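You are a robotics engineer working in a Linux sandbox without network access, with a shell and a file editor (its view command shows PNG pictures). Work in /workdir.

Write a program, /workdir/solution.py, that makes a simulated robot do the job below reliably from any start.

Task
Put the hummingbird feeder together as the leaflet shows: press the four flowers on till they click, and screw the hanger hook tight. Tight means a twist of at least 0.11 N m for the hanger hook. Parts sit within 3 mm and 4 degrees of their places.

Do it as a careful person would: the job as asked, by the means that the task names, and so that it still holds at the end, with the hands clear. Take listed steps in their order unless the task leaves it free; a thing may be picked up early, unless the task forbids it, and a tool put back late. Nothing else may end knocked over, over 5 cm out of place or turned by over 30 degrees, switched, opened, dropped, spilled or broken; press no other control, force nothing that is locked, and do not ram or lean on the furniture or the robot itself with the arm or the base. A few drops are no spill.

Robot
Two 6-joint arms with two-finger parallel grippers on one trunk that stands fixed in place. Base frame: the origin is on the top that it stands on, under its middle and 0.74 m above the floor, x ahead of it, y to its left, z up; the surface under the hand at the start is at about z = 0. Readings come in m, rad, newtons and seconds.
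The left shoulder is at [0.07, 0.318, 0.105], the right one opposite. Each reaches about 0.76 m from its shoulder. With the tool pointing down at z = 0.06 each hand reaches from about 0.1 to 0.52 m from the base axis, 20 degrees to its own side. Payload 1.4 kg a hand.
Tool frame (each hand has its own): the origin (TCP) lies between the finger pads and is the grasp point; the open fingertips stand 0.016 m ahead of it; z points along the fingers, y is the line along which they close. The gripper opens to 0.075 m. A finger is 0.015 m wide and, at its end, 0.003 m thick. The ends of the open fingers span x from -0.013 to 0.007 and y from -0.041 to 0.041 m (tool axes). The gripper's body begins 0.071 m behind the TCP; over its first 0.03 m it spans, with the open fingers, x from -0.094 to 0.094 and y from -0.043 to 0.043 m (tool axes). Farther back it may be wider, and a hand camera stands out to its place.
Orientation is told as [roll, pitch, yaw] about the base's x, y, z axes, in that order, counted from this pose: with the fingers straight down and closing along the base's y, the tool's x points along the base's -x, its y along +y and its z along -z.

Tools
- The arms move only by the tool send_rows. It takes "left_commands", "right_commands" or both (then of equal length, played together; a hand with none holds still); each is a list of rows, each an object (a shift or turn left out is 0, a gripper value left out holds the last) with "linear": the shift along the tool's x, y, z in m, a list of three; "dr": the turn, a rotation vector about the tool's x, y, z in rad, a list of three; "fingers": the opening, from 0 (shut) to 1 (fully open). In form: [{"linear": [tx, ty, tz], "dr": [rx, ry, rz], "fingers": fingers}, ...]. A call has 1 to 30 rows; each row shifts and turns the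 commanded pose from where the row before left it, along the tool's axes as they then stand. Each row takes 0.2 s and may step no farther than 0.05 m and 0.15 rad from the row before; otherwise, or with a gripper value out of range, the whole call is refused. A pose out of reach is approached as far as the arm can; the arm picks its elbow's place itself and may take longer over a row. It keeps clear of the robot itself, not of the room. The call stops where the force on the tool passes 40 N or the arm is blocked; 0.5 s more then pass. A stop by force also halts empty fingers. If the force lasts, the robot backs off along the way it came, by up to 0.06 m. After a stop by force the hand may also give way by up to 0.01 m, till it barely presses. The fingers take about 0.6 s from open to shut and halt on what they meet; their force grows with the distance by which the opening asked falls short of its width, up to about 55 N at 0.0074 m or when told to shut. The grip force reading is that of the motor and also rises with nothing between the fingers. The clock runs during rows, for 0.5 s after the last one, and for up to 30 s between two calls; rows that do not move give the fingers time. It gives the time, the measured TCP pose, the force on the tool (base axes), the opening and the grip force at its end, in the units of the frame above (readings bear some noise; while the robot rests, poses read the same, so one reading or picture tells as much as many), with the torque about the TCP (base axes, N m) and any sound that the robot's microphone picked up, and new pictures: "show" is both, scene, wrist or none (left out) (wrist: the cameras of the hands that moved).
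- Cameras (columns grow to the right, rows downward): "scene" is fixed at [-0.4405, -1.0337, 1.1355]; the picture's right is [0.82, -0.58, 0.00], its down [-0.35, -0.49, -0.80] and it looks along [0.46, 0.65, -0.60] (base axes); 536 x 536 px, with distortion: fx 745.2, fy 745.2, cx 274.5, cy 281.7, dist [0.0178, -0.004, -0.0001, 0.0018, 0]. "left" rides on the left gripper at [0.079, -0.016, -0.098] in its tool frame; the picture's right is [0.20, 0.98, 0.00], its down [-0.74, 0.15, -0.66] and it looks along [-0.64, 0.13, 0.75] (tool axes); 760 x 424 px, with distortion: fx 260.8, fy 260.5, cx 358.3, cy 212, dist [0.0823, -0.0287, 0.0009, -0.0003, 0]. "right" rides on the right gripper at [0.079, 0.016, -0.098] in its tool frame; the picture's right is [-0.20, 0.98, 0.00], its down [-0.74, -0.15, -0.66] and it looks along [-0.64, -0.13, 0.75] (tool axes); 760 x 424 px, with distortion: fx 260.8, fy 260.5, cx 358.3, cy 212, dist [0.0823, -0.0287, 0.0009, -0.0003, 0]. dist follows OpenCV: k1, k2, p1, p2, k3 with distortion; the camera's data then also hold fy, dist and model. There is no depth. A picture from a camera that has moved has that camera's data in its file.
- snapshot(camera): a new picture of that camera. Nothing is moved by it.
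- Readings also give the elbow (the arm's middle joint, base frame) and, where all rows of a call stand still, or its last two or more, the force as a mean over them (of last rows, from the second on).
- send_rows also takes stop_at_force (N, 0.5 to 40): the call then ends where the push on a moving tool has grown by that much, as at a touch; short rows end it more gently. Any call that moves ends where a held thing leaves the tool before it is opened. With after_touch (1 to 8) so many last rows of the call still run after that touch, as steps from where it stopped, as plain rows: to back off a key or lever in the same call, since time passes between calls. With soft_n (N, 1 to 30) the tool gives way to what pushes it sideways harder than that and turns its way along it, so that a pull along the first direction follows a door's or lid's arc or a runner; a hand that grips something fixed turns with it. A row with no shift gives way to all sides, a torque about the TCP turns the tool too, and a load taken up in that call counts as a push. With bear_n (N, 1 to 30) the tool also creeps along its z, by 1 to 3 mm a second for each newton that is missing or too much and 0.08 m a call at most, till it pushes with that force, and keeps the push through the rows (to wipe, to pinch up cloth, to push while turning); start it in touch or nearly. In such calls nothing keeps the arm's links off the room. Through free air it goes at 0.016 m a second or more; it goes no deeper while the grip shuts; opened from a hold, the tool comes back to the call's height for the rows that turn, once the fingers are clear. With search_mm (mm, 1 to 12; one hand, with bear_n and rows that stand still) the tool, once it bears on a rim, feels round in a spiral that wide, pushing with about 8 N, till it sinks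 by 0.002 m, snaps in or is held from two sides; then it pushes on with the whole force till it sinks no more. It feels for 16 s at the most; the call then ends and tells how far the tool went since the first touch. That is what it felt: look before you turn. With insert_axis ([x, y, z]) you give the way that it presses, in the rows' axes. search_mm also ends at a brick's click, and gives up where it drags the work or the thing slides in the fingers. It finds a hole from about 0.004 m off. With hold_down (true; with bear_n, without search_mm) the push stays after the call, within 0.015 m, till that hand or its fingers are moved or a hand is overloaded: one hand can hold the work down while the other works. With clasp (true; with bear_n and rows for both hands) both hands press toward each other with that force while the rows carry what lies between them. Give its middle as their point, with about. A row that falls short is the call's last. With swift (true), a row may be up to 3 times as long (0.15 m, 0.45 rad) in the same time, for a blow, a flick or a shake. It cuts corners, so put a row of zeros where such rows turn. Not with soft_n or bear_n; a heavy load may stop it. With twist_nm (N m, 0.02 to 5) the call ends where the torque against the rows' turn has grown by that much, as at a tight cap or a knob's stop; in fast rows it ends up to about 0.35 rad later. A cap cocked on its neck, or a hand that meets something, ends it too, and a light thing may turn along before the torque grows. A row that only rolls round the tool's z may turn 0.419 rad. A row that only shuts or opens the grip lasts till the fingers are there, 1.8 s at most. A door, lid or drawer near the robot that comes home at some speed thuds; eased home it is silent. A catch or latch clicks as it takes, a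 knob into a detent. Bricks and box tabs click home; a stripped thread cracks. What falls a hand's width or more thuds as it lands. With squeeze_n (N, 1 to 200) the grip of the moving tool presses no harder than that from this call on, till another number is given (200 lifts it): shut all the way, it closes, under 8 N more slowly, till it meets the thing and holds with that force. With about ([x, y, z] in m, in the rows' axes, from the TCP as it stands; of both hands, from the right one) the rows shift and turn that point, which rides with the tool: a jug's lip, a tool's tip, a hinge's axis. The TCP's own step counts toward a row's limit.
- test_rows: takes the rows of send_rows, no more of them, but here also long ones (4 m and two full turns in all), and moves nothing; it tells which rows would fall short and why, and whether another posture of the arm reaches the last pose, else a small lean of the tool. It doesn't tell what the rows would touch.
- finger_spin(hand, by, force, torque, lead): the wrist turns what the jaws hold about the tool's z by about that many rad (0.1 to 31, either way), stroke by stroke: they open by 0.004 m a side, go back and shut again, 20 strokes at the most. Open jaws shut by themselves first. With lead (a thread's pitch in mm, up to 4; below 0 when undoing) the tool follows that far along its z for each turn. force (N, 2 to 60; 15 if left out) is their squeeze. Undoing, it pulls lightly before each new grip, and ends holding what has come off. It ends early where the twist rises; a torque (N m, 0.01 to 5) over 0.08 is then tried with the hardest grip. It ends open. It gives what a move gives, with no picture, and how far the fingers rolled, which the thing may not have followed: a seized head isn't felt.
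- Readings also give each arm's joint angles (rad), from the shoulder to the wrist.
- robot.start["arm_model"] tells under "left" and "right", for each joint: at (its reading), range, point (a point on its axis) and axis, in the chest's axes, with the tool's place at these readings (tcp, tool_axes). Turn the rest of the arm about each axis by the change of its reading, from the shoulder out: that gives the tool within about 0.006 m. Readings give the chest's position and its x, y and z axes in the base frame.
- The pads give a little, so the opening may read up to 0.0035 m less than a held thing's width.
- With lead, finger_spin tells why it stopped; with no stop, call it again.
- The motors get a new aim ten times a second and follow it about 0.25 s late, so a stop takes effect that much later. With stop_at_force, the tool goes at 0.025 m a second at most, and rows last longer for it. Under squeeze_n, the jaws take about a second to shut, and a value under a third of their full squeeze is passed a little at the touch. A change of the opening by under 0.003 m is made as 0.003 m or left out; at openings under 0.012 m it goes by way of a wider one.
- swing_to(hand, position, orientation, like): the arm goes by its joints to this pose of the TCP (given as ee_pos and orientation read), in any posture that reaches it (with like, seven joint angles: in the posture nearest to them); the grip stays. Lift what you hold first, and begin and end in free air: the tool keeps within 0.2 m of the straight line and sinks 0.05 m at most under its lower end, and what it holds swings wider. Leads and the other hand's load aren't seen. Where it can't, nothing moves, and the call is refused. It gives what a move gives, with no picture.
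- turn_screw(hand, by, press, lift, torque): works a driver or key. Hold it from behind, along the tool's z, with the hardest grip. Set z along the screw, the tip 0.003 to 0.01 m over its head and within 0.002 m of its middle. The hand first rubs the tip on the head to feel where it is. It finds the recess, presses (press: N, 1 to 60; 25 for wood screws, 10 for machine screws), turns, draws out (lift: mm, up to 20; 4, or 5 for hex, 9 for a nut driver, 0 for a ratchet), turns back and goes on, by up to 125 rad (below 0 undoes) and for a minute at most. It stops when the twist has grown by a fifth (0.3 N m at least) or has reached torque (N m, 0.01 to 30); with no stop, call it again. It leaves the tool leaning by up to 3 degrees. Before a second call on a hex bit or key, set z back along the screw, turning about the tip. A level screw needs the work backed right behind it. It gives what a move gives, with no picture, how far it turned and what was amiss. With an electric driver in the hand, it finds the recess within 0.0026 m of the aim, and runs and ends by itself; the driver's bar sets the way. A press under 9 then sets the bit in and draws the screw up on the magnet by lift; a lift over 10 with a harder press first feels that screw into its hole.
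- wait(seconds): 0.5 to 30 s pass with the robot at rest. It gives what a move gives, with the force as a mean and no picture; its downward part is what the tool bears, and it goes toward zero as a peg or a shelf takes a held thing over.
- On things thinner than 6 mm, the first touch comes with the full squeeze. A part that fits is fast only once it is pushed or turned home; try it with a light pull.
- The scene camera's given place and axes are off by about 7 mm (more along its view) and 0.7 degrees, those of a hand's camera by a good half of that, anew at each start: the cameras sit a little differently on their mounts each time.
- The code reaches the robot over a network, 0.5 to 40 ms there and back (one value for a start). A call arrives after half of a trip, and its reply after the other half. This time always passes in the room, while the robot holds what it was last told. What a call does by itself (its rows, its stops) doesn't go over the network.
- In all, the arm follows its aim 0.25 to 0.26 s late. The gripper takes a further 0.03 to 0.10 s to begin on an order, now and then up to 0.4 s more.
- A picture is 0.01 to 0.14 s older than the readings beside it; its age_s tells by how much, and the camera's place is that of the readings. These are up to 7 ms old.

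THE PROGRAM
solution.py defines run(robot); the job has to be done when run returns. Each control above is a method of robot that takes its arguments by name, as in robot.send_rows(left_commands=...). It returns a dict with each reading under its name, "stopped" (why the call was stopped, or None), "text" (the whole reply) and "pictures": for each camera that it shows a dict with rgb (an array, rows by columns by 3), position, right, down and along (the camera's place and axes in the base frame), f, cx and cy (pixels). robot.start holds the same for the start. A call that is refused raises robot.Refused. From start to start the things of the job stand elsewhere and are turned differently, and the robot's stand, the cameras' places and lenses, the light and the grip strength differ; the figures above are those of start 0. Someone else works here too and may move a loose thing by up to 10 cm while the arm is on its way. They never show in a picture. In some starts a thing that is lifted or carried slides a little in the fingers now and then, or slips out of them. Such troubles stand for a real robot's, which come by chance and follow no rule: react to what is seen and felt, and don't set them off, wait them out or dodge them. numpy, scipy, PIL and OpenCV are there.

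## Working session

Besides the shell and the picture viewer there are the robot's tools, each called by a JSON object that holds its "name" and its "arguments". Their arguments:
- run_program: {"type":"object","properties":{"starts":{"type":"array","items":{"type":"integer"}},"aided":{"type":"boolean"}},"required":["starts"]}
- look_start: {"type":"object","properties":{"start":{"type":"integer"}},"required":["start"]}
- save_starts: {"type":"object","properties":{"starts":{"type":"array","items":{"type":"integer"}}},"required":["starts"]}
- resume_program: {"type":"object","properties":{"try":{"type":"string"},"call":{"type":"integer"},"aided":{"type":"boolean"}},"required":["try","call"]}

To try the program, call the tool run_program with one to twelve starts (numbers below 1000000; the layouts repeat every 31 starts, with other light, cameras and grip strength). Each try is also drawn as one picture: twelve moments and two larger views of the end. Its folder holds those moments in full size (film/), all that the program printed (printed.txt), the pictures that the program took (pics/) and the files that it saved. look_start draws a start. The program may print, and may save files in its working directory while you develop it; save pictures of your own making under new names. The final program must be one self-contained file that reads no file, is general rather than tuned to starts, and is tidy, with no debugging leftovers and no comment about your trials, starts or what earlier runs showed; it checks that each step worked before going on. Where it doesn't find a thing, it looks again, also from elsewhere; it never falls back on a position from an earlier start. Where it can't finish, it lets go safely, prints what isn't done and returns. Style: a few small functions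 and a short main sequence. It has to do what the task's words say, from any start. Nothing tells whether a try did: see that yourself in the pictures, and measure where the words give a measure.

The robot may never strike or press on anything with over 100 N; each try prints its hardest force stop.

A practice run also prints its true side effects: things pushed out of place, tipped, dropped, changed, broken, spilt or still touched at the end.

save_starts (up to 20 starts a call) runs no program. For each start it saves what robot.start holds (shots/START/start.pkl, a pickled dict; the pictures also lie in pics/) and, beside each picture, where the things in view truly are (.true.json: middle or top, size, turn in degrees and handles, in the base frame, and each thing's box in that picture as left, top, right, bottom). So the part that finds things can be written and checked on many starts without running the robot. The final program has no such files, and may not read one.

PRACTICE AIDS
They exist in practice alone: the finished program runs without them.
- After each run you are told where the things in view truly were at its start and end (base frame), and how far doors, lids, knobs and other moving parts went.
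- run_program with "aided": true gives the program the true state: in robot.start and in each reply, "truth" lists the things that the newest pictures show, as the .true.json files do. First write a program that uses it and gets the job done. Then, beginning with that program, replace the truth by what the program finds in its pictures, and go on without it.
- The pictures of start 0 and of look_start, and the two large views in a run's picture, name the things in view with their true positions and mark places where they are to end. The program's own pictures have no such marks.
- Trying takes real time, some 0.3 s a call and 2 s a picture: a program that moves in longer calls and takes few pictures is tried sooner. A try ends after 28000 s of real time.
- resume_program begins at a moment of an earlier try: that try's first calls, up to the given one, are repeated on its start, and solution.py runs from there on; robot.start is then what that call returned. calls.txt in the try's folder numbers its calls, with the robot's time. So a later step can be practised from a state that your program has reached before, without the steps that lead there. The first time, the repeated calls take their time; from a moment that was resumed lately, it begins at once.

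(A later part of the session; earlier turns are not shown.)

```bash
cd /workdir && cat src/e_scene.py src/f_bench.py
```

```text
# ---------------------------------------------------------------- finding things

CELL = .004
GRID = np.stack(np.meshgrid(np.arange(-.2, .9, CELL), np.arange(-.9, .9, CELL), [0], indexing='ij'), -1)[:, :, 0]


def spread(frame, shifts, turns):
    """The covariance of a pose that may be shifted along and turned about a frame's axes."""
    axes = np.kron(np.eye(2), frame[:3, :3])
    return axes @ np.diag(np.r_[shifts, turns] ** 2) @ axes.T


def on_table(shape, shift, height):
    """The covariance of the pose of a part that lies on the table."""
    if shape is HOOK:
        return spread(np.eye(4), (shift, shift, height + .003), [.1] * 3)
    return spread(np.eye(4), (shift, shift, height), [3 * height] * 3)


def on_grid(plan, points):
    return sample(plan, (points - GRID[0, 0])[..., 1::-1] / CELL)


def distance(mask):
    """How far each cell of a mask lies from the nearest cell outside it."""
    return CELL * cv2.distanceTransform(np.uint8(mask), cv2.DIST_L2, 5)


def annulus_mean(plan, inner, outer):
    """Each cell's mean over a ring round it; NaN where less than half of that ring is seen."""
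    steps = np.arange(-int(outer / CELL), int(outer / CELL) + 1) * CELL
    radius = np.hypot(steps, steps[:, None])
    kernel = np.float32((radius >= inner) & (radius <= outer))
    total, seen = (cv2.filter2D(np.float32(x), -1, kernel / kernel.sum(), borderType=cv2.BORDER_CONSTANT)
                   for x in (np.nan_to_num(plan), np.isfinite(plan)))
    return total / np.where(seen > .55, seen, np.nan)


def lying(plan, nut):
    """The hook's pose, from the place of its nut and the way in which the plan shows a thin line."""
    def ridge(angle):
        line = nut[:3, 3] + np.arange(.016, .064, CELL)[:, None] * heading(angle)
        middle, left, right = on_grid(plan, line + np.array([0, -.008, .008])[:, None, None] * heading(angle + rad(90)))
        return np.clip(np.nan_to_num(middle - np.maximum(left, right)), -.1, .1).mean()

    angle = max(rad(np.arange(0, 360, 3)), key=ridge)
    axes = np.c_[heading(angle + rad(90)), UP, heading(angle)]
    return pose(nut[:3, 3] + .013 * UP - .016 * heading(angle), axes) if ridge(angle) > .02 else None


class Sighting:
    """A shape's pose as one picture showed it; it moves along as the arm's errors are learnt."""

    def __init__(self, view, fit, quality):
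        self.arm, self.joints, self.lead = view.arm, view.joints, view.lead
        self.frame, self.share, self.quality, self.range = fit.frame, fit.share, quality, norm(fit.frame[:3, 3])
        axes, doubt = np.kron(np.eye(2), view.eye[:3, :3]), inv(fit.information + 30 * np.eye(6))
        self.doubt, self.rest = axes @ doubt @ axes.T, axes @ doubt @ fit.pull

    def pose(self, change=0):
        return self.arm.model(self.joints, self.lead, change)[0] @ self.arm.mount @ self.frame

    @cached_property
    def slope(self):
        now = self.pose()
        return np.transpose([gap(now, self.pose(change)) for change in 1e-4 * np.eye(len(ERRORS))]) / 1e-4


class View(Picture):
    """A picture together with the posture of the arm that took it."""

    def __init__(self, arm, data=None):
        super().__init__(data or arm.picture())
        self.arm, self.opening, self.hidden = arm, arm.opening, arm.screen()
        self.joints, self.lead = arm.joints, arm.aim - arm.joints

    @property
    def eye(self):
        return self.arm.model(self.joints, self.lead)[0] @ self.arm.mount

    def plan(self, image, height):
        """An image as seen from above on a level plane; NaN where it is hidden or seen too flatly."""
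        eye, pixels = self.eye, np.full(GRID.shape[:2] + (2,), -9.)
        near = norm(GRID[..., :2] - eye[:2, 3], axis=2) < 2.2 * (eye[2, 3] - height)
        points = apply(inv(eye), GRID[near] + height * UP)
        pixels[near] = np.where(points[:, 2:] > .02, self.project(points), -9)
        return sample(np.where(self.hidden, np.nan, image), pixels)

    def search(self, shape, height=.003):
        """Sightings of all that looks like this shape lying on the table."""
        colour, contrast, inner, outer, levels = shape.sign
        plans = [self.plan(self.maps[colour], level) for level in levels]
        score = np.nan_to_num(np.min([annulus_mean(plan, inner, outer)
                                      - annulus_mean(plan, outer + .006, 1.2 * outer + .015) for plan in plans], 0))
        peaks = (score > .25 * contrast) & (score == grown(score, int(max(outer, .015) / CELL)))
        guesses = [pose(GRID[x, y]) for x, y in np.argwhere(peaks)[np.argsort(-score[peaks])[:12]]]
        if shape is HOOK:
            guesses = [lying(plans[0], guess) for guess in guesses]
        return [self.locate(shape, guess, on_table(shape, .012, height)) for guess in guesses if guess is not None]

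    def locate(self, shape, guess, doubt, turns=None):
        """The best fit of a shape near a pose; doubt is that pose's covariance, its own turn aside."""
        eye = self.eye
        frame, axes = inv(eye) @ guess, np.kron(np.eye(2), eye[:3, :3])
        reach = np.clip(1.3 * self.focus[0] * doubt.diagonal()[:3].max() ** .5 / norm(frame[:3, 3]), 5, 30)
        doubt = axes.T @ doubt @ axes + spread(frame, (0, 0, 0), (0, 0, .3))
        fit = self.fit(shape, frame, doubt, self.hidden, np.geomspace(reach, 4, int(reach / 5) + 2))
        if fit.share > .25:
            spins = [spun(rad(angle)) for angle in turns or shape.turns]
            fits = [self.fit(shape, frame @ spin, doubt, self.hidden, (5, 3), fit.frame @ spin) for spin in spins]
            best = np.argmax([fit.share for fit in fits])
            fit = self.fit(shape, frame @ spins[best], doubt, self.hidden, (3, 2, 2), fits[best].frame)
        return Sighting(self, fit, fit.share * np.clip(self.contrast(shape, fit.frame), 0, 1))

    def contrast(self, shape, frame):
        """How far a shape's colour stands out from what is round it; 1 is as far as it should."""
        colour, usual = shape.sign[:2]
        mask = self.paint(dict(shape.layers)[colour], frame)[0]
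        inside, outside = (self.maps[colour][part > self.hidden] for part in (mask, grown(mask, 6) - grown(mask, 2)))
        return (np.percentile(inside, 35) - np.median(outside)) / usual if min(len(inside), len(outside)) > 15 else 0


def find_mount(views):
    """Where the camera sits on the hand, from the open fingers in the mean of some pictures."""
    picture = Picture({**views[0].data, 'rgb': np.mean([view.data['rgb'] for view in views], 0)})
    frame, lever = inv(MOUNTS[views[0].arm.hand]), np.eye(6)
    lever[:3, 3:] = np.cross(np.eye(3), frame[:3, 3]).T
    doubt = lever @ spread(np.eye(4), (.003, .003, .006), [.005] * 3) @ lever.T
    fingers = Shape('fingers', [('dark', jaws(views[0].opening))])
    fits = [picture.fit(fingers, frame, doubt, picture.paint([PALM], frame)[0],
                        (16, 12, 8, 5, 3, 2, 2), raised(frame, depth)) for depth in (-.007, 0, .007)]
    return inv(max(fits, key=lambda fit: fit.share).frame)


def calibrate(arms, tracks):
    """Fit the arms' errors so that the sightings in each track agree and stand level on the table."""
    count = len(ERRORS)
    prior = np.r_[np.tile(ERRORS, len(arms)), np.ones(2 * len(tracks))] ** -2
    for _ in range(2):
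        misses, slopes = [], []
        for k, track in enumerate(tracks):
            poses = [sighting.pose() for sighting in track]
            middle = np.mean(poses, 0)[:3, 3] * [1, 1, 0]
            for sighting, found in zip(track, poses):
                slope, first = np.zeros((5, len(prior))), count * arms.index(sighting.arm)
                slope[:, first:first + count] = sighting.slope[:5]
                slope[[0, 1], count * len(arms) + 2 * k + np.arange(2)] = -1
                noise = np.diag(np.repeat([.0003 + .003 * sighting.range, .004], [3, 2]) ** 2)
                white = inv(np.linalg.cholesky(sighting.doubt[:5, :5] + noise))
                miss = np.r_[found[:3, 3] - middle, np.cross(UP, found[:3, 2])[:2]]
                misses.append(white @ (miss + sighting.rest[:5]))
                slopes.append(white @ slope)
        if not misses:
            return
        misses, slopes = np.array(misses), np.array(slopes)
        drift, weight = np.r_[np.ravel([arm.errors for arm in arms]), np.zeros(2 * len(tracks))], np.ones(len(misses))
        for scale in (30, 15, 8, 5, 3, 3, 3, 3):
            weighted = (slopes * weight[:, None, None]).reshape(-1, len(prior)).T
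            step = -np.linalg.solve(weighted @ slopes.reshape(-1, len(prior)) + np.diag(prior),
                                    weighted @ misses.ravel() + prior * drift)
            weight = 1 / (1 + ((misses + slopes @ step) ** 2).sum(1) / scale ** 2)
        for arm, change in zip(arms, step[:count * len(arms)].reshape(-1, count)):
            arm.errors = arm.errors + change


def group(sightings, within):
    """Sightings gathered by place, the best supported group first."""
    groups = []
    for sighting in sorted(sightings, key=lambda sighting: -sighting.quality / (sighting.range + 1)):
        place = sighting.pose()[:2, 3]
        near = [track for middle, track in groups if norm(middle - place) < within]
        if near:
            near[0].append(sighting)
        else:
            groups.append((place, [sighting]))
    return sorted((track for _, track in groups), key=support, reverse=True)


def support(track):
    return sum(sighting.quality ** 4 for sighting in track)


def find_clutter(views, taken):
    """Likely heights of all that is not plain table top; taken marks where the parts lie."""
    rough = []
    for view in views:
        red, green, blue = np.log(np.moveaxis(view.maps['rgb'], -1, 0) + 8)
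        plans = [view.plan(image, 0) for image in (green, 3 * (red - green), 3 * (blue - green))]
        rough.append(norm([plan - annulus_mean(plan, 0, .016) for plan in plans], axis=0))
    rough = np.ma.median(np.ma.masked_invalid(rough), 0).filled(.3)
    rough = cv2.GaussianBlur(np.minimum(rough, .3), (0, 0), 1)
    taken = distance(~taken) < .022
    plain = taken | (rough < np.median(rough[~taken & (distance(~taken) < .03)]) + .05)
    labels = cv2.connectedComponents(np.uint8(distance(plain) > .02))[1]
    free = plain & (distance(~np.isin(labels, labels[taken & (labels > 0)])) < .03)
    _, labels, sizes, _ = cv2.connectedComponentsWithStats(np.uint8(distance(~free) > .012))
    large = np.float32((labels > 0) & (sizes[labels, cv2.CC_STAT_AREA] * CELL ** 2 > .01) & (GRID[..., 0] > .2))
    behind = np.nanmax([on_grid(large, share * GRID) for share in np.arange(.6, 1, .01)], 0) > .5
    free &= taken | ~behind
    return np.minimum(.02 * ~free + 2 * distance(~free), .28).astype(np.float32)


# ---------------------------------------------------------------- the bench and all that is on it

SURVEY = ([[rad(turn), -.6, 1.7, 1.35, 1.35, 1.65] for turn in (-40, 0, 40, 80)]
          + [[rad(turn), -.6, 1.7, 1.35, 1.79, -1.65] for turn in (85, 45, 5, -35)])
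KIT = (RING, COVER, FLOWER, FLOWER, FLOWER, FLOWER, MOAT, HOOK)
SPINS = np.array([spun(rad(angle)) for angle in range(0, 360, 15)])
HOVER, CLEAR = .05, .022
ROLL = np.array([-.044, 0, -.065])      # where the wrist's roll axis leaves the palm
SWEEP, SLACK = 1.57, .28                # the wrist's roll each way, and how far the hook's loop trails it


@dataclass(eq=False)
class Part:
    shape: Shape
    pose: np.ndarray
    track: list         # its sightings since it last moved

    def points(self):
        return apply(self.pose, np.concatenate(self.shape.pieces))


@dataclass
class Plan:
    cost: float
    arm: Arm = None
    pitch: float = 0
    grasp: np.ndarray = None    # the tool's pose where it takes the part
    release: np.ndarray = None  # and where it lets go of it


def pinch(place, yaw, pitch, tips):
    """The tool's pose with its pads at a place, leaning about the line along which they close."""
    axes = rot(yaw * UP) @ DOWN @ rot((0, -pitch, 0))
    height = tips + .008 * np.cos(pitch) + .0084 * abs(np.sin(pitch))
    return pose(np.r_[place[:2], height] - axes @ (-.002, 0, .008), axes)


def astride(arm, top, rolls):
    """Postures with the hand as upright as can be and the middle of its palm, where it rolls, at a place."""
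    turns = [rot(bearing(top - arm.base) * UP) @ DOWN @ rot((0, -lean, 0)) for lean in rad(range(7))]
    joints = arm.reach(np.array([pose(top - axes @ ROLL, axes) for axes in turns]))
    return np.array([np.r_[joints[np.isfinite(joints[:, 0]).argmax(), :5], -arm.side * roll] for roll in rolls])


def grasps(part, pitch):
    """Ways to take a part, in groups within which it sits alike in the hand."""
    frame, tips = part.pose, part.shape.grip[0]
    if part.shape is HOOK:
        place = apply(frame, .06 * UP)
        return [[pinch(place, bearing(side * frame[:, 2]), pitch, max(tips, place[2] - .011))] for side in (-1, 1)]
    if part.shape is STANDING:
        return [[pinch(apply(frame, .09 * UP), bearing(side * frame[:, 0]), pitch, tips)] for side in (1, -1)]
    if part.shape is RING:
        gaps = bearing(frame[:, 0]) + rad(np.arange(22.5, 360, 45))
        return [[pinch(frame[:3, 3] + .0955 * heading(at), at + side, pitch, tips) for at in gaps]
                for side in rad((90, -90))]
    return [[pinch(frame[:3, 3], yaw, pitch, tips) for yaw in rad(range(0, 360, 15))]]


def raise_map(heights, pieces):
    for piece in pieces:
        corners = cv2.convexHull(np.int32((piece - GRID[0, 0])[:, 1::-1] / CELL * 16))
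        heights = np.maximum(heights, cv2.fillConvexPoly(0 * heights, corners, float(piece[:, 2].max()), 8, 4))
    return heights


def crowding(tools, opening, heights):
    """How near the hand comes to the table and to things on it, at each of these poses."""
    points = hand(opening) @ tools[:, :3, :3].swapaxes(1, 2) + tools[:, None, :3, 3]
    near = sum(weight * np.maximum(np.nanmax(on_grid(grown(heights, cells), points) - points[..., 2], 1), 0)
               for cells, weight in ((0, 60), (2, 20), (5, 5)))
    return near + 1000 * np.maximum(.001 - points[..., 2].min(1), 0)


class Bench:
    """What is known of the table, the parts and the arms."""

    def __init__(self, robot):
        self.robot, self.arms = robot, [Arm(robot, 'left'), Arm(robot, 'right')]
        self.parts, self.tracks, self.fitted, self.tight = [], [], [], False
        self.clutter, self.table = np.zeros(GRID.shape[:2], np.float32), None

    def part(self, *shapes):
        """The loose part of such a shape that lies nearest to the feeder."""
        parts = [part for part in self.parts if part.shape in shapes]
        if not parts:
            raise Trouble(f'the {shapes[0].name} is not to be seen')
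        return min(parts, key=lambda part: norm((part.pose - self.feeder.pose)[:2, 3]))

    @property
    def feeder(self):
        return self.parts[0]

    def survey(self):
        """Look all over the table with both hands, learn the arms' errors and find the parts."""
        views = []
        for arm in self.arms:
            arm.relax()
            arm.follow([np.r_[arm.joints[0], REST[1:]]])
        for arm in self.arms:
            for posture in SURVEY:
                arm.follow([posture], 1.3)
                views.append(View(arm))
            arm.follow([REST], 1.3)
            arm.mount = find_mount(views[-len(SURVEY):])
            for view in views[-len(SURVEY):]:
                view.hidden = arm.screen()
        self.study(views)

    def make_way(self, arm):
        """Draw the other arm back."""
        for other in self.arms:
            if other is not arm and abs(other.joints - REST).max() > .2:
                self.travel(other, REST)

    def travel(self, arm, joints, **options):
        """Take an arm to a posture, with its hand and load passing over the other parts."""
        points = np.concatenate([hand(arm.opening), *arm.cargo()])
        hang = max(-(points @ tool[2, :3]).min() for tool in arm.chain(np.array([arm.joints, joints]))[0])
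        top = max([TIP] + [part.points()[:, 2].max() for part in self.parts if part is not arm.load])
        arm.travel(joints, top + CLEAR + hang, **options)

    def study(self, views):
        """Find the feeder and the parts that are still to go on it, the large ones first."""
        def find(shape, height, within):
            sightings = [seen for view in views for seen in view.search(shape, height) if seen.quality > .55]
            tracks = [track for track in group(sightings, within) if shape is HOOK or support(track) > .5]
            tracks = tracks[:wanted.count(shape)]
            self.tracks += tracks * (shape is not HOOK)
            return [Part(shape, None, track) for track in tracks]

        def settle():
            calibrate(self.arms, self.tracks)
            print('found', [(p.shape.name[-4:], round(float(support(p.track)), 1)) for p in self.parts])  # DEV
            for part in self.parts:
                part.pose = grounded(part.shape, part.track[0].pose())

        wanted = [assembly(self.fitted) if self.fitted else DISH, *KIT[len(self.fitted):]]
        self.parts = find(wanted[0], .015, .1)
        if not self.parts:
            raise Trouble('the dish is not to be seen')
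        self.parts += [part for shape in (RING, COVER) if shape in wanted for part in find(shape, .015, .1)]
        settle()
        for view in views:
            view.hidden = view.hidden + view.paint(self.feeder.shape.pieces, inv(view.eye) @ self.feeder.pose)[0]
        self.parts += [part for shape in (FLOWER, MOAT, HOOK) if shape in wanted for part in find(shape, .003, .025)]
        settle()
        if self.table is None:
            taken = self.heights() > 0
            for part in self.parts:
                taken |= (norm(GRID - part.pose[:3, 3], axis=2) < part.shape.radius) & (part.shape is not HOOK)
            self.clutter = find_clutter(views, taken)
            self.table = cv2.fillConvexPoly(np.uint8(taken), cv2.convexHull(np.argwhere(taken)[:, ::-1]), 1) > 0

    def heights(self, *skip):
        """How high things stand on each cell of the table."""
        robot = [lathe((60, 70)), lathe((40, 600))]
        robot += [lathe((42, 160)) + arm.base for arm in self.arms]
        parts = [apply(part.pose, piece) for part in self.parts if part not in skip for piece in part.shape.pieces]
        return raise_map(self.clutter, robot + parts)

    def effort(self, arm, tools, rise, opening, heights):
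        """How hard it is for an arm to bring its tool straight down to each of these poses."""
        joints = arm.reach(np.array([tools, raised(tools, rise)]))
        strain = (.02 / arm.margin(joints) + .03 * joints[..., 5] ** 2 + .1 * joints[..., 1] ** 2).max(0)
        return np.nan_to_num(crowding(tools, opening, heights) + strain, nan=np.inf)

    def awkward(self, arm):
        """How hard it is for an arm to roll its hand over the feeder."""
        postures = astride(arm, apply(self.feeder.pose, (TIP + CROWN) * UP), np.linspace(-SWEEP, SWEEP + SLACK, 12))
        if np.isnan(postures).any():
            return np.inf
        tools = arm.model(postures)[0]
        return crowding(tools, .075, self.heights(self.feeder)).max() + 20 * norm(tools[6, :2, 2])

    def plan(self, part, goals, rise, toll=0, pitches=range(-20, 50, 10), lean=2):
        """The easiest way to take a part and to lower it by rise onto one of the goals, each with its toll."""
        heights, opening, best = self.heights(part), part.shape.grip[2], Plan(np.inf)
        for arm in self.arms:
            for pitch in sorted(rad(pitches), key=abs):
                for tools in map(np.array, grasps(part, pitch)):
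                    costs = self.effort(arm, tools, HOVER, opening, heights) + lean * pitch ** 2
                    grasp, cost = tools[costs.argmin()], costs.min()
                    if cost + np.min(toll) < best.cost:
                        releases = goals @ inv(part.pose) @ grasp
                        costs = cost + toll + self.effort(arm, releases, rise, opening, heights)
                        if costs.min() < best.cost:
                            best = Plan(costs.min(), arm, pitch, grasp, releases[costs.argmin()])
        return best

    def homes(self):
        """The arms that have the feeder within easy reach, or else the nearest one."""
        ranges = [norm(arm.base - self.feeder.pose[:3, 3]) for arm in self.arms]
        return [arm for arm, far in zip(self.arms, ranges) if far <= max(min(ranges), .345)]

    def plan_shift(self, part, stand=False):
        """The easiest way to move a part to a free place that suits an arm near the feeder."""
        radius, bases = STANDING.radius if stand else part.shape.radius, [arm.base for arm in self.homes()]
        heights = self.heights(part)
        if part is self.feeder:
            radius, room = RING.radius, np.minimum(distance(heights == 0) + .02, distance(heights < .2) - .08)
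        else:
            room = np.minimum(distance(heights == 0), norm(GRID - self.feeder.pose[:3, 3], axis=2) - RING.radius)
        places, room = GRID[::7, ::7][self.table[::7, ::7]], room[::7, ::7][self.table[::7, ::7]]
        tolls = np.array([30 * (norm(places - base, axis=1) - .28) ** 2 for base in bases])
        tolls += .01 / np.maximum(room - radius - .01, 1e-6)
        cells = np.argsort(tolls.min(0))[:60]
        centred = np.eye(4) if stand else pose(-centre(part) * [1, 1, 0]) @ grounded(part.shape, part.pose)
        goals = np.concatenate([pose(place) @ SPINS @ centred for place in places[cells]])
        tolls = np.repeat(tolls[:, cells], len(SPINS), axis=1)
        if stand:
            return self.plan(part, goals, HOVER, tolls.min(0), (33,), 0)
        if part.shape is HOOK:
            outward = goals[:, :3, 3] - np.array(bases)[:, None]
            tolls += 3 * np.maximum((goals[:, :3, 2] * outward).sum(2) / norm(outward, axis=2) + .7, 0) ** 2
        return self.plan(part, goals, HOVER, tolls.min(0), range(-40, 60, 10))

    def vantages(self, arm, part, tool):
        """Postures near a tool pose, those first from which a part is seen best."""
        shifts = np.array([(x, y, z) for x in (-.04, 0, .04, .08) for y in (-.12, -.06, 0, .06, .12) for z in (0, .04)])
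        tools = np.array([pose(rot((bearing(tool[:, 1]) - rad(90)) * UP) @ (shift * [-1, 1, 1])) @ tool for shift in shifts])
        eyes, clear = inv(tools @ arm.mount) @ part.pose, 1 - arm.screen(arm.cargo())
        clear[:15], clear[-15:] = 0, 0
        costs = 1.5 * norm(shifts, axis=1) + .5 * self.effort(arm, tools, 0, .075, self.heights())
        for _, pieces in part.shape.layers:
            points = np.concatenate(pieces) @ eyes[:, :3, :3].swapaxes(1, 2) + eyes[:, None, :3, 3]
            costs -= np.nan_to_num(sample(clear, arm.camera.project(points))).mean(1) / len(part.shape.layers)
        print('   vantage', shifts[costs.argmin()], costs.min().round(2))  # DEV
        return arm.reach(tools[np.argsort(costs)[:min(3, np.isfinite(costs).sum())]])

    def note(self, part, view, seen):
        """Learn from a sighting of a part that lies on the table, and take it as the part's pose."""
        if part.shape is not HOOK:
            if not part.track or norm((seen.pose() - part.track[-1].pose())[:2, 3]) > .02:
                part.track = []
                self.tracks.append(part.track)
            part.track.append(seen)
            calibrate(self.arms, self.tracks)
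            seen = view.locate(part.shape, grounded(part.shape, seen.pose()), on_table(part.shape, .005, .002), (0,))
        part.pose = seen.pose()

    def spot(self, part, view, shift=.012):
        """Find a part in a view, where it was or, if it may have been shifted far, anywhere near."""
        turns = (0,) if part is self.feeder or shift < .01 else None
        seen = view.locate(part.shape, grounded(part.shape, part.pose), on_table(part.shape, shift, .004), turns)
        print('   spot', part.shape.name, round(seen.quality, 2), round(seen.share, 2), (1000 * (seen.pose() - part.pose)[:3, 3]).round(1))  # DEV
        keep(view, 'spot%.0f' % (100 * seen.quality))  # DEV
        if seen.share < .7 and shift > .01:
            others = [other.pose[:2, 3] for other in self.parts if other.shape is part.shape and other is not part]
            found = [seen for seen in view.search(part.shape)
                     if seen.quality > .5 and all(norm(seen.pose()[:2, 3] - at) > .02 for at in others)]
            seen = max([seen, *found], key=lambda seen: seen.share)
        found = seen.share > .6 and (seen.quality > .35 or part is self.feeder)
        if found:
            self.note(part, view, seen)
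        return found


def centre(part):
    return apply(part.pose, (part.shape is HOOK) * .055 * UP)


def grounded(shape, frame):
    """The nearest pose in which a part lies on the table."""
    if shape is HOOK:
        return raised(frame, np.clip(apply(frame, .019 * UP)[2], .0124, .023) - apply(frame, .019 * UP)[2])
    return pose(frame[:3, 3] * [1, 1, 0], rot(bearing(frame[:, 0]) * UP))
```

```bash
cd /workdir && cat src/g_task.py src/h_screw.py
```

```text
# ---------------------------------------------------------------- picking and placing

NUDGES = [.001 * max(k - 1, 0) ** .5 * heading(2.4 * k) for k in range(18)]


def nearest(poses, to):
    return min(poses, key=lambda frame: norm(gap(frame, to) * np.repeat([1, .1], 3)))


def holds(arm):
    width = arm.load.shape.grip[1]
    return abs(arm.opening - width) < min(.005, .7 * width)


def glance(arm):
    """A view from the hand; a load is checked in it, and then hidden from further fits."""
    view = View(arm)
    if arm.load:
        shape, tool = arm.load.shape, arm.tool
        if not holds(arm):
            raise Slip(f'the {shape.name} slipped')
        doubt = spread(tool, (.003, .002, .0015), (.03, .06, .03))
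        seen = view.locate(shape, tool @ arm.held, doubt, None if shape is FLOWER else (0,))
        print('   held', round(seen.share, 2), (1000 * gap(arm.held, arm.mount @ seen.frame)).round(1))  # DEV
        keep(view, 'held%.0f' % (100 * seen.share))  # DEV
        if seen.share > .4:
            arm.held = arm.mount @ seen.frame
        view.hidden = arm.screen(arm.cargo())
    return view


def look(bench, arm, part, tool):
    """Find a part from near a tool pose, trying several vantages."""
    for joints in filter(arm.allows, bench.vantages(arm, part, tool)):
        bench.travel(arm, joints, opening=None if arm.load else .075)
        view = glance(arm)
        if bench.spot(part, view):
            return view
    raise Trouble(f'the {part.shape.name} is not where it was')


def lower(arm, tool, beyond=.004, step=.01):
    """Lower the tool step by step onto a pose and a little beyond; returns by how much it misses it."""
    drift, start = np.zeros(3), gap(tool, arm.tool)[2]
    for height in np.linspace(start, -beyond, 2 + int(max(start + beyond, 0) / step))[1:]:
        bias = arm.bias
        arm.move(pose(height * UP - drift) @ tool, .3)
        miss = gap(raised(tool, height), arm.tool)[:3]
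        tell(arm, 'down %.0f' % (1000 * height), raised(tool, height))  # DEV
        if miss[2] > .002:
            arm.bias = bias
        if miss[2] > .0055:
            break
        drift += miss * [.4, .4, 0]
    return miss + height * UP


def take(bench, part, planner):
    """Pick a part up as the planner says, after a close look at it; returns the plan."""
    for _ in range(12):
        plan = planner()
        if plan.arm is None:
            raise Trouble(f'the {part.shape.name} is out of reach')
        arm = plan.arm
        print(' take', part.shape.name, arm.hand, 'cost %.2f pitch %.0f' % (plan.cost, np.degrees(plan.pitch)), arm.reach(plan.grasp).round(2))  # DEV
        bench.make_way(arm)
        if not all(map(arm.allows, arm.reach(np.array([plan.grasp, plan.release])))):
            continue
        look(bench, arm, part, raised(plan.grasp, HOVER))
        grasp = nearest(np.concatenate(grasps(part, plan.pitch)), plan.grasp)
        if norm(gap(grasp, plan.grasp)[:3]) < .025:
            break
    else:
        raise Trouble(f'there is no way to take the {part.shape.name}')
    arm.move(raised(grasp, .04), opening=part.shape.grip[2])
    if lower(arm, grasp, 0, .017)[2] > .006:
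        raise Trouble(f'the fingers met something by the {part.shape.name}')
    arm.grip(0)
    arm.load, arm.held, part.track = part, inv(arm.tool) @ part.pose, []
    tell(arm, 'shut', grasp)  # DEV
    arm.move(raised(grasp, HOVER))
    if not holds(arm):
        raise Trouble(f'the fingers missed the {part.shape.name}')
    return plan


def let_go(arm, rise):
    part, arm.load = arm.load, None
    arm.grip(part.shape.grip[2])
    part.pose = arm.tool @ arm.held
    arm.move(raised(arm.tool, rise))


def set_down(bench, arm, release):
    """Carry the load to a place on the table, given by the tool's pose there."""
    part = arm.load
    bench.travel(arm, arm.reach(raised(release, HOVER)))
    glance(arm)
    if part.shape.name == HOOK.name:
        part.shape = STANDING if (arm.tool @ arm.held)[2, 2] > .7 else HOOK
    lower(arm, grounded(part.shape, arm.tool @ arm.held) @ inv(arm.held), .003, .017)
    let_go(arm, HOVER + .05 * (part.shape is STANDING))
    part.pose = grounded(part.shape, part.pose)


def shift(bench, part):
    """Move a part to a better place on the table."""
    plan = take(bench, part, lambda: bench.plan_shift(part))
    set_down(bench, plan.arm, plan.release)


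def fetch(bench, part, planner):
    """Pick a part up as the planner says, after moving it nearer if need be."""
    for bearable in (1, 2.5, 6):
        if planner().cost < max(bearable, bench.plan_shift(part).cost + .6):
            break
        shift(bench, part)
    return take(bench, part, planner)


def stand(bench, hook):
    """Stand the lying hook up on the table, so that it can be taken from above."""
    plan = fetch(bench, hook, lambda: bench.plan_shift(hook, stand=True))
    set_down(bench, plan.arm, plan.release)


def make_room(bench):
    """Move what lies on the ring or where the ring is to go, and the feeder if it stands badly."""
    feeder = bench.feeder
    rings = [part for part in bench.parts if part.shape is RING]
    for part in bench.parts[1:]:
        if rings and part not in rings and any((abs(norm((part.points() - other.pose[:3, 3])[:, :2], axis=1) - .083)
                                                < reach).any() for other, reach in ((rings[0], .018), (feeder, .022))):
            shift(bench, part)
    trouble = min(map(bench.awkward, bench.arms))
    if rings:
        trouble += 200 * bench.clutter[norm(GRID - feeder.pose[:3, 3], axis=2) < RING.radius].max()
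    print(' awkward %.1f' % trouble)  # DEV
    if trouble > 1.5 and len(bench.fitted) <= KIT.index(MOAT) and bench.plan_shift(feeder).cost < min(trouble, 10):
        shift(bench, feeder)


# ---------------------------------------------------------------- putting parts on the feeder

def upright(frame, on):
    """The pose at the origin of another and along its z that is otherwise turned like this one."""
    return on @ spun(2 * np.arctan2(*Rotation.from_matrix(on[:3, :3].T @ frame[:3, :3]).as_quat()[2:]))


def press(arm):
    """Press down ever harder; tells whether something clicked."""
    joints, aim, tool, clicked = arm.joints, arm.aim, arm.tool, False
    for force in (10, 16, 21, 26):
        clicked = 'snap' in arm.send(np.linspace(arm.aim, arm.strain(joints, force), 4)[1:], rest=2)
        tell(arm, 'press %d' % force, tool)  # DEV
        if clicked or norm(gap(tool, arm.tool)[:3]) > .01 or norm(arm.reply[arm.hand + '_contact_force']) > 31:
            break
    arm.send(np.linspace(arm.aim, aim, 4)[1:])
    return clicked


def seats(bench, shape):
    """The free places for a part, in the feeder's frame."""
    if shape is not FLOWER:
        return [pose(shape.seat[0] * UP)]
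    taken = [seat[:2, 3] for kind, seat in bench.fitted if kind is FLOWER]
    places = [np.r_[port[:, :2].mean(0), shape.seat[0]] for port in PORTS]
    return [pose(place) for place in places if all(norm(place[:2] - at) > .02 for at in taken)]


def sight(bench, arm):
    """Look at the load over the feeder; returns where it is from the feeder's foot."""
    bench.spot(bench.feeder, glance(arm), .004)
    return apply(inv(bench.feeder.pose), (arm.tool @ arm.held)[:3, 3])


def start_thread(bench, arm):
    """If the held hook has gone over the rod's tip, give it a first turn; tells whether it is on."""
    offset = sight(bench, arm)
    print('   offset', (1000 * offset).round(1))  # DEV
    if norm(offset[:2]) > .003:
        return False
    axis = pose((arm.tool @ arm.held)[:3, 3])
    tools = np.array([raised(axis @ spun(-angle) @ inv(axis) @ arm.tool, -.002) for angle in np.arange(1, 7) / 10])
    path = arm.reach(tools)
    arm.follow(path[arm.margin(path) > .1], .6)
    offset = sight(bench, arm)
    print('   offset', (1000 * offset).round(1))  # DEV
    tell(arm, 'turned', tools[-1])  # DEV
    return norm(offset[:2]) < .0014


def offer(bench, part):
    """Fetch a part and lower it onto its seat; returns the arm, which still holds it, and the seat."""
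    def planner():
        goals = np.concatenate([feeder.pose @ seat @ SPINS for seat in seats(bench, part.shape)])
        return bench.plan(part, goals, TIP + CLEAR - floor, lean=4)

    def goal(height):
        return upright(plan.release @ arm.held, feeder.pose @ raised(seat, height - floor)) @ inv(arm.held)

    feeder, (floor, entry) = bench.feeder, part.shape.seat
    plan = fetch(bench, part, planner)
    arm = plan.arm
    seat = min(seats(bench, part.shape), key=lambda seat: norm((feeder.pose @ seat - plan.release @ arm.held)[:3, 3]))
    for nudges in np.reshape(NUDGES, (3, -1, 3)):
        look(bench, arm, feeder, goal(TIP + CLEAR))
        arm.move(goal(TIP + CLEAR))
        drift = np.zeros(3)
        for nudge in nudges:
            arm.move(pose(nudge - drift) @ goal(entry + .014), .4)
            sight(bench, arm)
            miss = lower(arm, pose(nudge - drift) @ goal(floor))
            if part.shape is STANDING:
                done = start_thread(bench, arm)
            elif part.shape is FLOWER:
                done = miss[2] < .0075 and press(arm)
            else:
                done = miss[2] < .0055
            if done:
                return arm, seat
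            drift += (miss - drift) * [.5, .5, 0]
            arm.move(raised(arm.tool, .008), .4)
        arm.move(goal(TIP + CLEAR), .4)
    raise Trouble(f'the {part.shape.name} does not go on')


def confirm(bench, arm, part, seat):
    """See that a part sits on its seat, and count it to the feeder."""
    feeder = bench.feeder
    feeder.track = []
    arm.grip(.075)
    view = View(arm)
    seen = view.locate(part.shape, upright(part.pose, feeder.pose @ seat), spread(np.eye(4), (.002, .002, .003), [.03] * 3), (0,))
    keep(view, 'placed')  # DEV
    place = seen.pose()
    print('   placed', part.shape.name, round(seen.share, 2), (1000 * (place - feeder.pose @ seat)[:3, 3]).round(1), 'tilt', np.degrees(place[:2, 2]).round(1))  # DEV
    if seen.share < .4 or norm(gap(feeder.pose @ seat, place)[:3]) > .008 or norm(place[:2, 2]) > rad(6):
        raise Trouble(f'the {part.shape.name} does not sit right')
    frame = grounded(part.shape, place if part.shape in (RING, COVER) else feeder.pose)
    turn = spun(bearing(feeder.pose[:, 0]) - bearing(frame[:, 0]))
    bench.fitted = [(shape, turn @ at) for shape, at in bench.fitted]
    bench.fitted.append((part.shape, seat @ spun(bearing(place[:, 0]) - bearing(frame[:, 0]))))
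    bench.parts.remove(part)
    feeder.shape, feeder.pose = assembly(bench.fitted), frame
    bench.spot(feeder, view, .004)
    tell(arm, 'done', arm.tool, part)  # DEV


def fit_on(bench, shape):
    """Put the next part on the feeder."""
    part = bench.part(shape, *[STANDING] * (shape is HOOK))
    if part.shape is HOOK:
        stand(bench, part)
    arm, seat = offer(bench, part)
    let_go(arm, max(HOVER, TIP + .01 - shape.seat[0]))
    confirm(bench, arm, part, seat)


# ---------------------------------------------------------------- screwing the hook tight

PITCH, RUN = .001, 7        # the thread's pitch, and the half turns for which it runs free
TIGHT = .23                 # N m beyond the wrist's friction; twice what is asked


def roll(arm, posture):
    """Roll the hand with the hook's loop between its fingers; the loop may knock about in them."""
    for _ in range(5):
        try:
            return arm.follow([posture], rest=2)
        except Slip:
            pass


def tighten(arm, force, friction):
    """Hold the feeder down by the hook's top and roll on in small steps; tells whether the hook is tight."""
    lower(arm, raised(arm.tool, -.006), .008, .004)
    aim = arm.strain(arm.joints, force, ROLL)
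    arm.send(np.linspace(arm.aim, np.r_[aim[:5], arm.aim[5]], 4)[1:])
    for angle in np.arange(-arm.side * arm.joints[5], SWEEP + SLACK + .1, .09):
        try:
            arm.send([np.r_[aim[:5], -arm.side * angle]], rest=2)
        except Slip:
            print('   slip')  # DEV
            continue
        tell(arm, 'roll %.2f twist %.2f' % (angle, arm.twist()), arm.tool)  # DEV
        if arm.twist() > friction + TIGHT:
            return True
    return False


def screw(bench):
    """Turn the hook by its loop, half a turn at a time, till it is tight."""
    def crown(stroke):
        return apply(feeder.pose, (HOOK.seat[0] + CROWN + .006 - PITCH * min(stroke, RUN + 1) / 2) * UP)

    def beside(height):
        return pinch(crown(0), bearing(crown(0) - arm.base), rad(30), crown(0)[2] + height)

    feeder, arm, frictions = bench.feeder, min(bench.arms, key=bench.awkward), []
    bench.make_way(arm)
    view = look(bench, arm, feeder, beside(.005))
    seen = view.locate(STANDING, feeder.pose @ bench.fitted[-1][1], spread(np.eye(4), [.002] * 3, [.01] * 3))
    keep(view, 'loop')  # DEV
    print('   loop', round(seen.quality, 2), np.degrees(bearing(seen.pose()[:, 0])).round())  # DEV
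    arm.move(beside(.005))
    arm.move(beside(-.04))
    arm.follow(astride(arm, crown(0), [0]), .5)
    start = wrap(bearing(arm.tool[:, 0]) - bearing(seen.pose()[:, 0]), np.pi)
    for stroke in range(RUN + 8):
        first, last = astride(arm, crown(stroke), [start, SWEEP + SLACK])
        arm.follow([first])
        arm.grip(.013)
        arm.grip(.002)
        tell(arm, 'stroke %d' % stroke, arm.model(first)[0])  # DEV
        if stroke <= RUN:
            roll(arm, last)
            frictions.append(arm.twist())
            tell(arm, 'rolled %.2f' % arm.twist(), arm.model(last)[0])  # DEV
        else:
            bench.tight = tighten(arm, min(2 * stroke + 2, 26), np.median(frictions))
            roll(arm, astride(arm, crown(stroke), [-arm.side * arm.joints[5] - .12])[0])
        arm.grip(.075)
        if bench.tight:
            break
        bench.spot(feeder, View(arm))
        save(arm.robot, 's%d' % stroke, bench)  # DEV
        start = -SWEEP
    arm.follow(astride(arm, crown(0), [0]))
    arm.follow([arm.reach(beside(-.04))], .5)
    arm.move(beside(.02))
    if not bench.tight:
        raise Trouble('the hook does not get tight')


# ---------------------------------------------------------------- the job

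ATTEMPTS = 4


def withdraw(bench):
    """Put back what a hand still holds, and draw the arms back."""
    for arm in bench.arms:
        if arm.load and holds(arm):
            set_down(bench, arm, arm.load.pose @ inv(arm.held))
        arm.load = None
        if abs(arm.joints - REST).max() > .2:
            arm.grip(.075)
            bench.travel(arm, REST)


def assemble(bench):
    """Look over the table, and do what is still to be done."""
    bench.survey()
    save(bench.robot, 'p%d' % len(bench.fitted), bench, report=True)  # DEV
    for shape in KIT[len(bench.fitted):]:
        make_room(bench)
        fit_on(bench, shape)
        save(bench.robot, 'p%d' % len(bench.fitted), bench)  # DEV
    screw(bench)


def attempt(step, bench):
    """Take a step; tells whether it worked."""
    try:
        step(bench)
    except (Trouble, bench.robot.Refused) as trouble:
        print(f'Trouble: {trouble}.')
        save(bench.robot, 'trouble', bench)  # DEV
        return False
    return True


def run(robot):
    bench = Bench(robot)
    for _ in range(ATTEMPTS):
        attempt(assemble, bench)
        any(attempt(withdraw, bench) for _ in range(3))
        if bench.tight:
            return print('The feeder is put together.')
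    undone = [f'fitting the {shape.name}' for shape in KIT[len(bench.fitted):]] + ['screwing the hook tight']
    print('Not done:', ', '.join(undone))
```

```bash
cd /workdir && cat dev/rec.py dev/driver_full.py dev/ed.py dev/tr.sh dev/sv.py dev/lay.py dev/calls.py; ls dev; ls runs | tail -30; ls /tmp/sv | head -60
```

```text
"""dev wrapper: logs every call; builds the module from src"""
import os
os.environ.setdefault('OPENBLAS_NUM_THREADS','1')
import glob,pickle,time,sys,types,re,io
import numpy as np,cv2
def source(dev=True):
    s=''.join(open(f).read() for f in sorted(glob.glob('/workdir/src/*.py')))
    return s if dev else ''.join(l for l in s.splitlines(True) if '# DEV' not in l)
SRC=None
def build():
    global SRC
    m=types.ModuleType('core');sys.modules['core']=m;s=SRC=SRC or source();p=f'/tmp/core_{abs(hash(s))%99999}.py';open(p,'w').write(s);exec(compile(s,p,'exec'),m.__dict__)
    cv2.setNumThreads(1);np.set_printoptions(suppress=True,linewidth=200,legacy='1.25');m.tell=tell;m.keep=keep;m.save=save
    return m
CUR=None;LIMIT=[1100];N=[0];SHOTS=[]
def truth_of(R,name,near=None):
    T=[t for t in (R.truth or []) if t['name']==name]
    if not T: return None
    return T[0] if near is None else min(T,key=lambda t:np.linalg.norm(np.array(t['centre'])-near))
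def tell(arm,tag,goal,part=None):
    import core as C
    R=arm.robot;e=C.gap(goal,arm.tool);r=arm.reply;h=arm.hand;x='';part=part or arm.load
    d=truth_of(R,'nectar dish')
    if part is not None and R.truth:
        est=(arm.tool@arm.held if arm.load else part.pose)[:3,3];t=truth_of(R,part.shape.name,est)
        if t:
            x=f"| true z {t['foot_top_z'][0]*1e3:.0f} tilt {t['tilt']}"
            if d and np.hypot(*(np.array(t['centre'])-d['centre'])[:2])<.08:
                o=np.array(t['centre'])-d['centre'];c=truth_of(R,'feeder cover')
                if part.shape is C.FLOWER and c: o=min((np.array(t['centre'])-c['centre']-.0476*C.heading(np.radians(c['yaw']+45+90*k)) for k in range(4)),key=lambda v:np.hypot(*v[:2]))
                x+=f" off {(o[:2]*1e3).round().astype(int)} dish {d['centre'][:2]} t{d['tilt']}"
    elif d and tag.startswith(('roll','stroke')):
        t=truth_of(R,'hanger hook')
        if t: x=f"| z {t['foot_top_z'][0]*1e3:.0f} t{t['tilt']} yaw {t['yaw']:.0f} rel {(t['yaw']-d['yaw'])%360:.0f} dish {d['centre'][:2]} t{d['tilt']}"
    snd=[l for l in r['text'].split('\n') if not l.startswith(('left_','right_','chest','t:','left joints','right joints'))]
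    print(f"  [{R.n} {R.t:.0f}s] {tag} e{(e[:3]*1e3).round(1)} {np.degrees(np.linalg.norm(e[3:])):.1f}d f{np.round(r[h+'_contact_force']).astype(int)} w{arm.opening*1e3:.1f}",x,*snd)
def keep(view,tag):
    import core as C
    R=view.dev_rows;uv=R[:,6:8]
    if not len(uv): return
    b=np.array([*np.maximum(uv.min(0)-15,0),*(uv.max(0)+15)]).astype(int)
    im=view.data['rgb'][b[1]:b[3],b[0]:b[2],::-1];k=min(470/im.shape[1],330/im.shape[0]);im=cv2.resize(im,None,fx=k,fy=k,interpolation=cv2.INTER_CUBIC)
    for q,o in zip(uv,R[:,5]): cv2.circle(im,tuple(np.round((q-b[:2])*k+(k-1)/2).astype(int)),1,(0,255,0) if abs(o)<1 else (255,0,0),-1)
    cv2.putText(im,f'{view.arm.robot.n} {tag}',(3,14),0,.5,(255,255,255));N[0]+=1;cv2.imwrite(f'fit{N[0]:03d}_{tag}.jpg',im)
class Rec:
    def __init__(s,robot,n=0):
        global CUR;CUR=s
        s.r=robot;s.start=robot.start;s.n0=n;s.Refused=robot.Refused;s.log=[];s.t0=time.time();s.truth=robot.start.get('truth');s.t=robot.start.get('t');s.n=n
    def __getattr__(s,name):
        if name.startswith('__'): raise AttributeError(name)
        def call(**kw):
            if len(s.log)>LIMIT[0]: raise KeyboardInterrupt('call limit')
            r=getattr(s.r,name)(**kw);s.n+=1;s.truth=r.get('truth',s.truth);s.t=r.get('t',s.t)
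            s.log.append((name,kw,{k:v for k,v in r.items() if k!='pictures'}));return r
        return call
    def dump(s): open('core.txt','w').write(SRC);pickle.dump(({k:v for k,v in s.start.items() if k!='pictures'},s.log),open('log.pkl','wb'))
SHAPES=('DISH','RING','COVER','FLOWER','MOAT','HOOK','STANDING')
class P(pickle.Pickler):
    def persistent_id(s,o):
        import core
        if type(o) is core.Picture: return ('cam',{k:(v if k!='rgb' else None) for k,v in o.data.items()})
        if isinstance(o,Rec): return 'robot'
        for n in SHAPES:
            if o is getattr(core,n): return n
class U(pickle.Unpickler):
    def persistent_load(s,k):
        import core
        if isinstance(k,tuple): return core.Picture({**k[1],'rgb':np.zeros((424,760,3),np.uint8)})
        return s.robot if k=='robot' else getattr(core,k)
def save(R,tag,*state,**kw):
    if kw: report(state[0])
    P(open(f'ck_{tag}.pkl' if not os.path.exists(f'ck_{tag}.pkl') and tag!='trouble' else f'ck_{tag}_{R.n}.pkl','wb')).dump((R.n,state));print(f'== checkpoint {tag} call {R.n} t {R.t:.0f} cpu {time.process_time():.0f} real {time.time()-R.t0:.0f}')
def restore(R,path):
    u=U(open(path,'rb'));u.robot=R;R.n,state=u.load();return state
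class Replay:
    """a robot that answers from a run's log"""
    class Refused(Exception): pass
    def __init__(s,run):
        s.start,s.log=pickle.load(open(run+'/log.pkl','rb'));s.k=0
        s.start['pictures']={h:load_pic(f'{run}/pics/000_{h}.png') for h in('left','right') if os.path.exists(f'{run}/pics/000_{h}.png')}
        s.pics=[f for f in sorted(glob.glob(run+'/pics/*.png'),key=lambda f:int(os.path.basename(f).split('_')[0])) if not os.path.basename(f).startswith('000')]
    def __getattr__(s,name):
        if name.startswith('__'): raise AttributeError(name)
        def call(**kw):
            n,k,r=s.log[s.k];s.k+=1;assert n==name,(s.k,n,name)
            if n=='snapshot': r={**r,'pictures':{kw['camera']:load_pic(s.pics.pop(0))}}
            return r
        return call
def load_pic(f):
    import json
    d=json.load(open(f[:-4]+'.json'));d['rgb']=cv2.imread(f)[:,:,::-1].copy();d['file']=f;return d

def main(robot,job,ck=None,loud=0):
    """runs job(R,*state); all output goes to log.txt, only '==' lines and the end to stdout"""
    import contextlib,traceback
    R=Rec(robot);state=restore(R,ck) if ck else ();out=io.StringIO()
    try:
        with contextlib.redirect_stdout(out): job(R,*state)
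    except BaseException as e: out.write(traceback.format_exc())
    finally:
        R.dump();T=out.getvalue();open('log.txt','w').write(T);L=T.strip().split('\n')
        print(' '.join(l.split()[2]+'@'+l.split()[4] if l[0]=='=' else '<'+l[9:70]+'>' for l in L if l.startswith(('== check','Trouble:')) and not l.startswith('== checkpoint s')),'|',L[-1][:150])
def report(B):
    import core as C
    for p in B.parts:
        t=truth_of(CUR,p.shape.name,p.pose[:3,3]);c=C.apply(p.pose,.0585*C.UP) if p.shape is C.HOOK else p.pose[:3,3]
        if t: print(p.shape.name[-5:],((c-t['centre'])[:2]*1e3).round(),end='; ')
    print()
import sys; sys.path.insert(0,'/workdir/dev')
import rec
C=rec.build()
rec.LIMIT[0]=1300
def run(robot):
    rec.main(robot,C.run)
def sub(f,a,b,n=1):
    f='/workdir/src/'+f if '/' not in f else f
    s=open(f).read();assert a in s,(f,a);open(f,'w').write(s.replace(a,b,n))
def between(f,a,b,new):
    f='/workdir/src/'+f if '/' not in f else f
    s=open(f).read();i=s.index(a);j=s.index(b,i) if b else len(s);open(f,'w').write(s[:i]+new+s[j:])
#!/bin/bash
# tr.sh RUN [N lines before] [which trouble]
awk -v n=${2:-14} -v k=${3:-1} '{a[NR]=$0} /^Trouble:/{c++; if(c==k){for(i=NR-n;i<=NR;i++) print substr(a[i],1,190); exit}}' /workdir/runs/$1/log.txt | sed -E 's/ +/ /g; s/ dish \[[^]]*\]//'
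"""python dev/sv.py RUN...: replays, and pickles (bench, views, truth) at each study into /tmp/sv"""
import sys,os,io,contextlib,pickle;sys.path.insert(0,'/workdir/dev');import rec
os.makedirs('/tmp/sv',exist_ok=True);os.makedirs('/tmp/rp',exist_ok=True)
for run in [os.path.abspath(r) for r in sys.argv[1:]]:
    os.chdir('/tmp/rp');rec.SRC=open(run+'/core.txt').read();G={};exec(open(run+'/solution.py').read(),G);import core as C;C=sys.modules['core'];old=C.Bench.study;C.keep=lambda *a:0;C.save=lambda *a,**k:0
    left=[max(1,open(run+'/log.txt').read().count("found [('eder'")//2+open(run+'/log.txt').read().count("found [('dish'")//2+open(run+'/log.txt').read().count("dish is not to be seen"))]
    def study(s,views):
        V=[dict(file=v.data['file'],hand=v.arm.hand,opening=v.opening,joints=v.joints,lead=v.lead) for v in views];T={}
        for a,k,r in rec.CUR.log[-70:]:
            for t in r.get('truth') or []: T[t['name'],tuple(round(x,2) for x in t['centre'])]=t
        rec.P(open(f'/tmp/sv/{os.path.basename(run)}_{rec.CUR.n}.pkl','wb')).dump((0,(s,V,list(T.values()))));left[0]-=1
        if not left[0]: raise KeyboardInterrupt
        return old(s,views)
    C.Bench.study=study
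    with contextlib.redirect_stdout(io.StringIO()): G['run'](rec.Replay(run))
import json,glob,pickle,numpy as np
import cv2
def things(s):
    out={}
    for c in ['scene','left','right']:
        for t in json.load(open(f'shots/{s}/pics/000_{c}.true.json'))['things']:
            out[(t['name'],tuple(t['centre']))]=t
    return list(out.values())
if __name__=='__main__':
    ims=[]
    for s in range(32):
        T=things(s)
        print('---',s)
        im=np.full((260,420,3),255,np.uint8)
        P=lambda c:(int(210-c[1]*220),int(200-c[0]*220))
        for t in T:
            n=t['name']
            if any(k in n for k in['nectar','perch','cover','moat','hook','leaflet']): print('  ',n,t['centre'],t['size'],t['yaw'],t['tilt'],t['foot_top_z'],{k:v for k,v in t.items() if k not in['name','centre','size','yaw','tilt','foot_top_z','box']})
            col={'nectar dish':(200,150,0),'perch ring':(0,0,255),'feeder cover':(255,0,255),'ant moat':(0,160,0),'feeder flower':(0,200,220),'hanger hook':(0,80,160),'hook block':(0,0,0)}.get(n,(170,170,170))
            if n=='hanger hook':
                cv2.circle(im,P(t['centre']),3,col,-1)
            elif 'leaflet' in n:
                a=np.radians(t['yaw']);u=np.array([np.cos(a),np.sin(a)])*t['size'][0]/2;c=np.array(t['centre'][:2])
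                cv2.line(im,P(c-u),P(c+u),(0,0,0),2)
            else: cv2.circle(im,P(t['centre']),int(t['size'][0]*110),col,1)
        for y in(.3,-.3): cv2.circle(im,P((.06,y)),8,(0,0,0),-1); cv2.circle(im,P((.06,y)),int(.5*220),(220,220,220),1)
        cv2.putText(im,str(s),(5,20),0,.6,(0,0,0),2);cv2.rectangle(im,(0,0),(419,259),(0,0,0))
        ims.append(im)
    from mont import montage
    cv2.imwrite('dev/lay.png',montage(ims,4))
"""python dev/calls.py RUN FIRST LAST [name]: short list of calls"""
import sys,pickle,numpy as np
S,L=pickle.load(open(f'/workdir/runs/{sys.argv[1]}/log.pkl','rb'));name=sys.argv[4] if len(sys.argv)>4 else None
for n in range(int(sys.argv[2]),int(sys.argv[3])+1):
    f,k,r=L[n-1];h=k.get('hand') or k.get('camera') or ('left' if 'left_commands' in k else 'right')
    rows=k.get(h+'_commands',[]);o=f"{n} {f} {h} {len(rows)}r t{r.get('t')}"
    if h+'_ee_pos' in r: o+=f" p{np.round(r[h+'_ee_pos'],3)} w{r[h+'_grip_width']} j{np.round(np.array(r[h+'_joint angles'])[[0,1,3,4,5,6]],2)}"
    o+=' '.join(l[:260] for l in r['text'].split('\n') if not l.startswith(('left_','right_','chest','t:','left joints','right joints','truth')) and f!='snapshot')
    for t in r.get('truth') or []:
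        if name and name in t['name']: o+=f" | {t['centre']} t{t['tilt']}"
    print(o)
__pycache__
a.png
at.py
b.png
c0.png
c17.png
calls.py
cm.py
ctl.py
d1.py
driver_full.py
ed.py
f1.py
f2.py
f3.py
f4.py
fing.npy
fing.py
fo.py
h1.py
k1.py
kin.py
l1.py
l2.py
lay.png
lay.py
lib.py
m1.png
mont.py
obs5.pkl
off.py
p1.py
p2.py
p3.py
p4.py
p5.py
pecks.py
r1.py
rec.py
s1.py
s2.py
s3.py
s4.py
s5.py
shapes.py
sil.py
sv.py
t1.py
t2.py
t3.py
t4.py
t5.py
t6.py
tr.sh
u1.py
u2.py
u3.py
u4.py
u5.py
u6.py
v1.py
vis.py
017_start29
018_start29
019_start29
020_start29
021_start29
022_start29
023_start29
024_start0
024_start1
024_start12
024_start17
024_start22
024_start30
024_start5
024_start7
025_start17
026_start1
026_start10
026_start11
026_start17
026_start2
026_start3
026_start4
026_start5
026_start6
026_start7
026_start8
026_start9
027_start4
028_start4
024_start0_70.pkl
024_start12_67.pkl
024_start22_72.pkl
024_start30_66.pkl
026_start10_230.pkl
026_start10_303.pkl
026_start10_379.pkl
026_start10_66.pkl
026_start11_303.pkl
026_start11_560.pkl
026_start11_64.pkl
026_start17_70.pkl
026_start1_530.pkl
026_start1_611.pkl
026_start1_62.pkl
026_start1_690.pkl
026_start2_143.pkl
026_start2_371.pkl
026_start2_66.pkl
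026_start2_706.pkl
026_start3_345.pkl
026_start3_66.pkl
026_start4_353.pkl
026_start4_423.pkl
026_start4_497.pkl
026_start4_65.pkl
026_start5_402.pkl
026_start5_508.pkl
026_start5_570.pkl
026_start5_67.pkl
026_start6_545.pkl
026_start6_607.pkl
026_start6_66.pkl
026_start6_668.pkl
026_start7_141.pkl
026_start7_218.pkl
026_start7_455.pkl
026_start7_65.pkl
026_start8_456.pkl
026_start8_518.pkl
026_start8_581.pkl
026_start8_69.pkl
026_start9_317.pkl
026_start9_411.pkl
026_start9_504.pkl
026_start9_65.pkl
```

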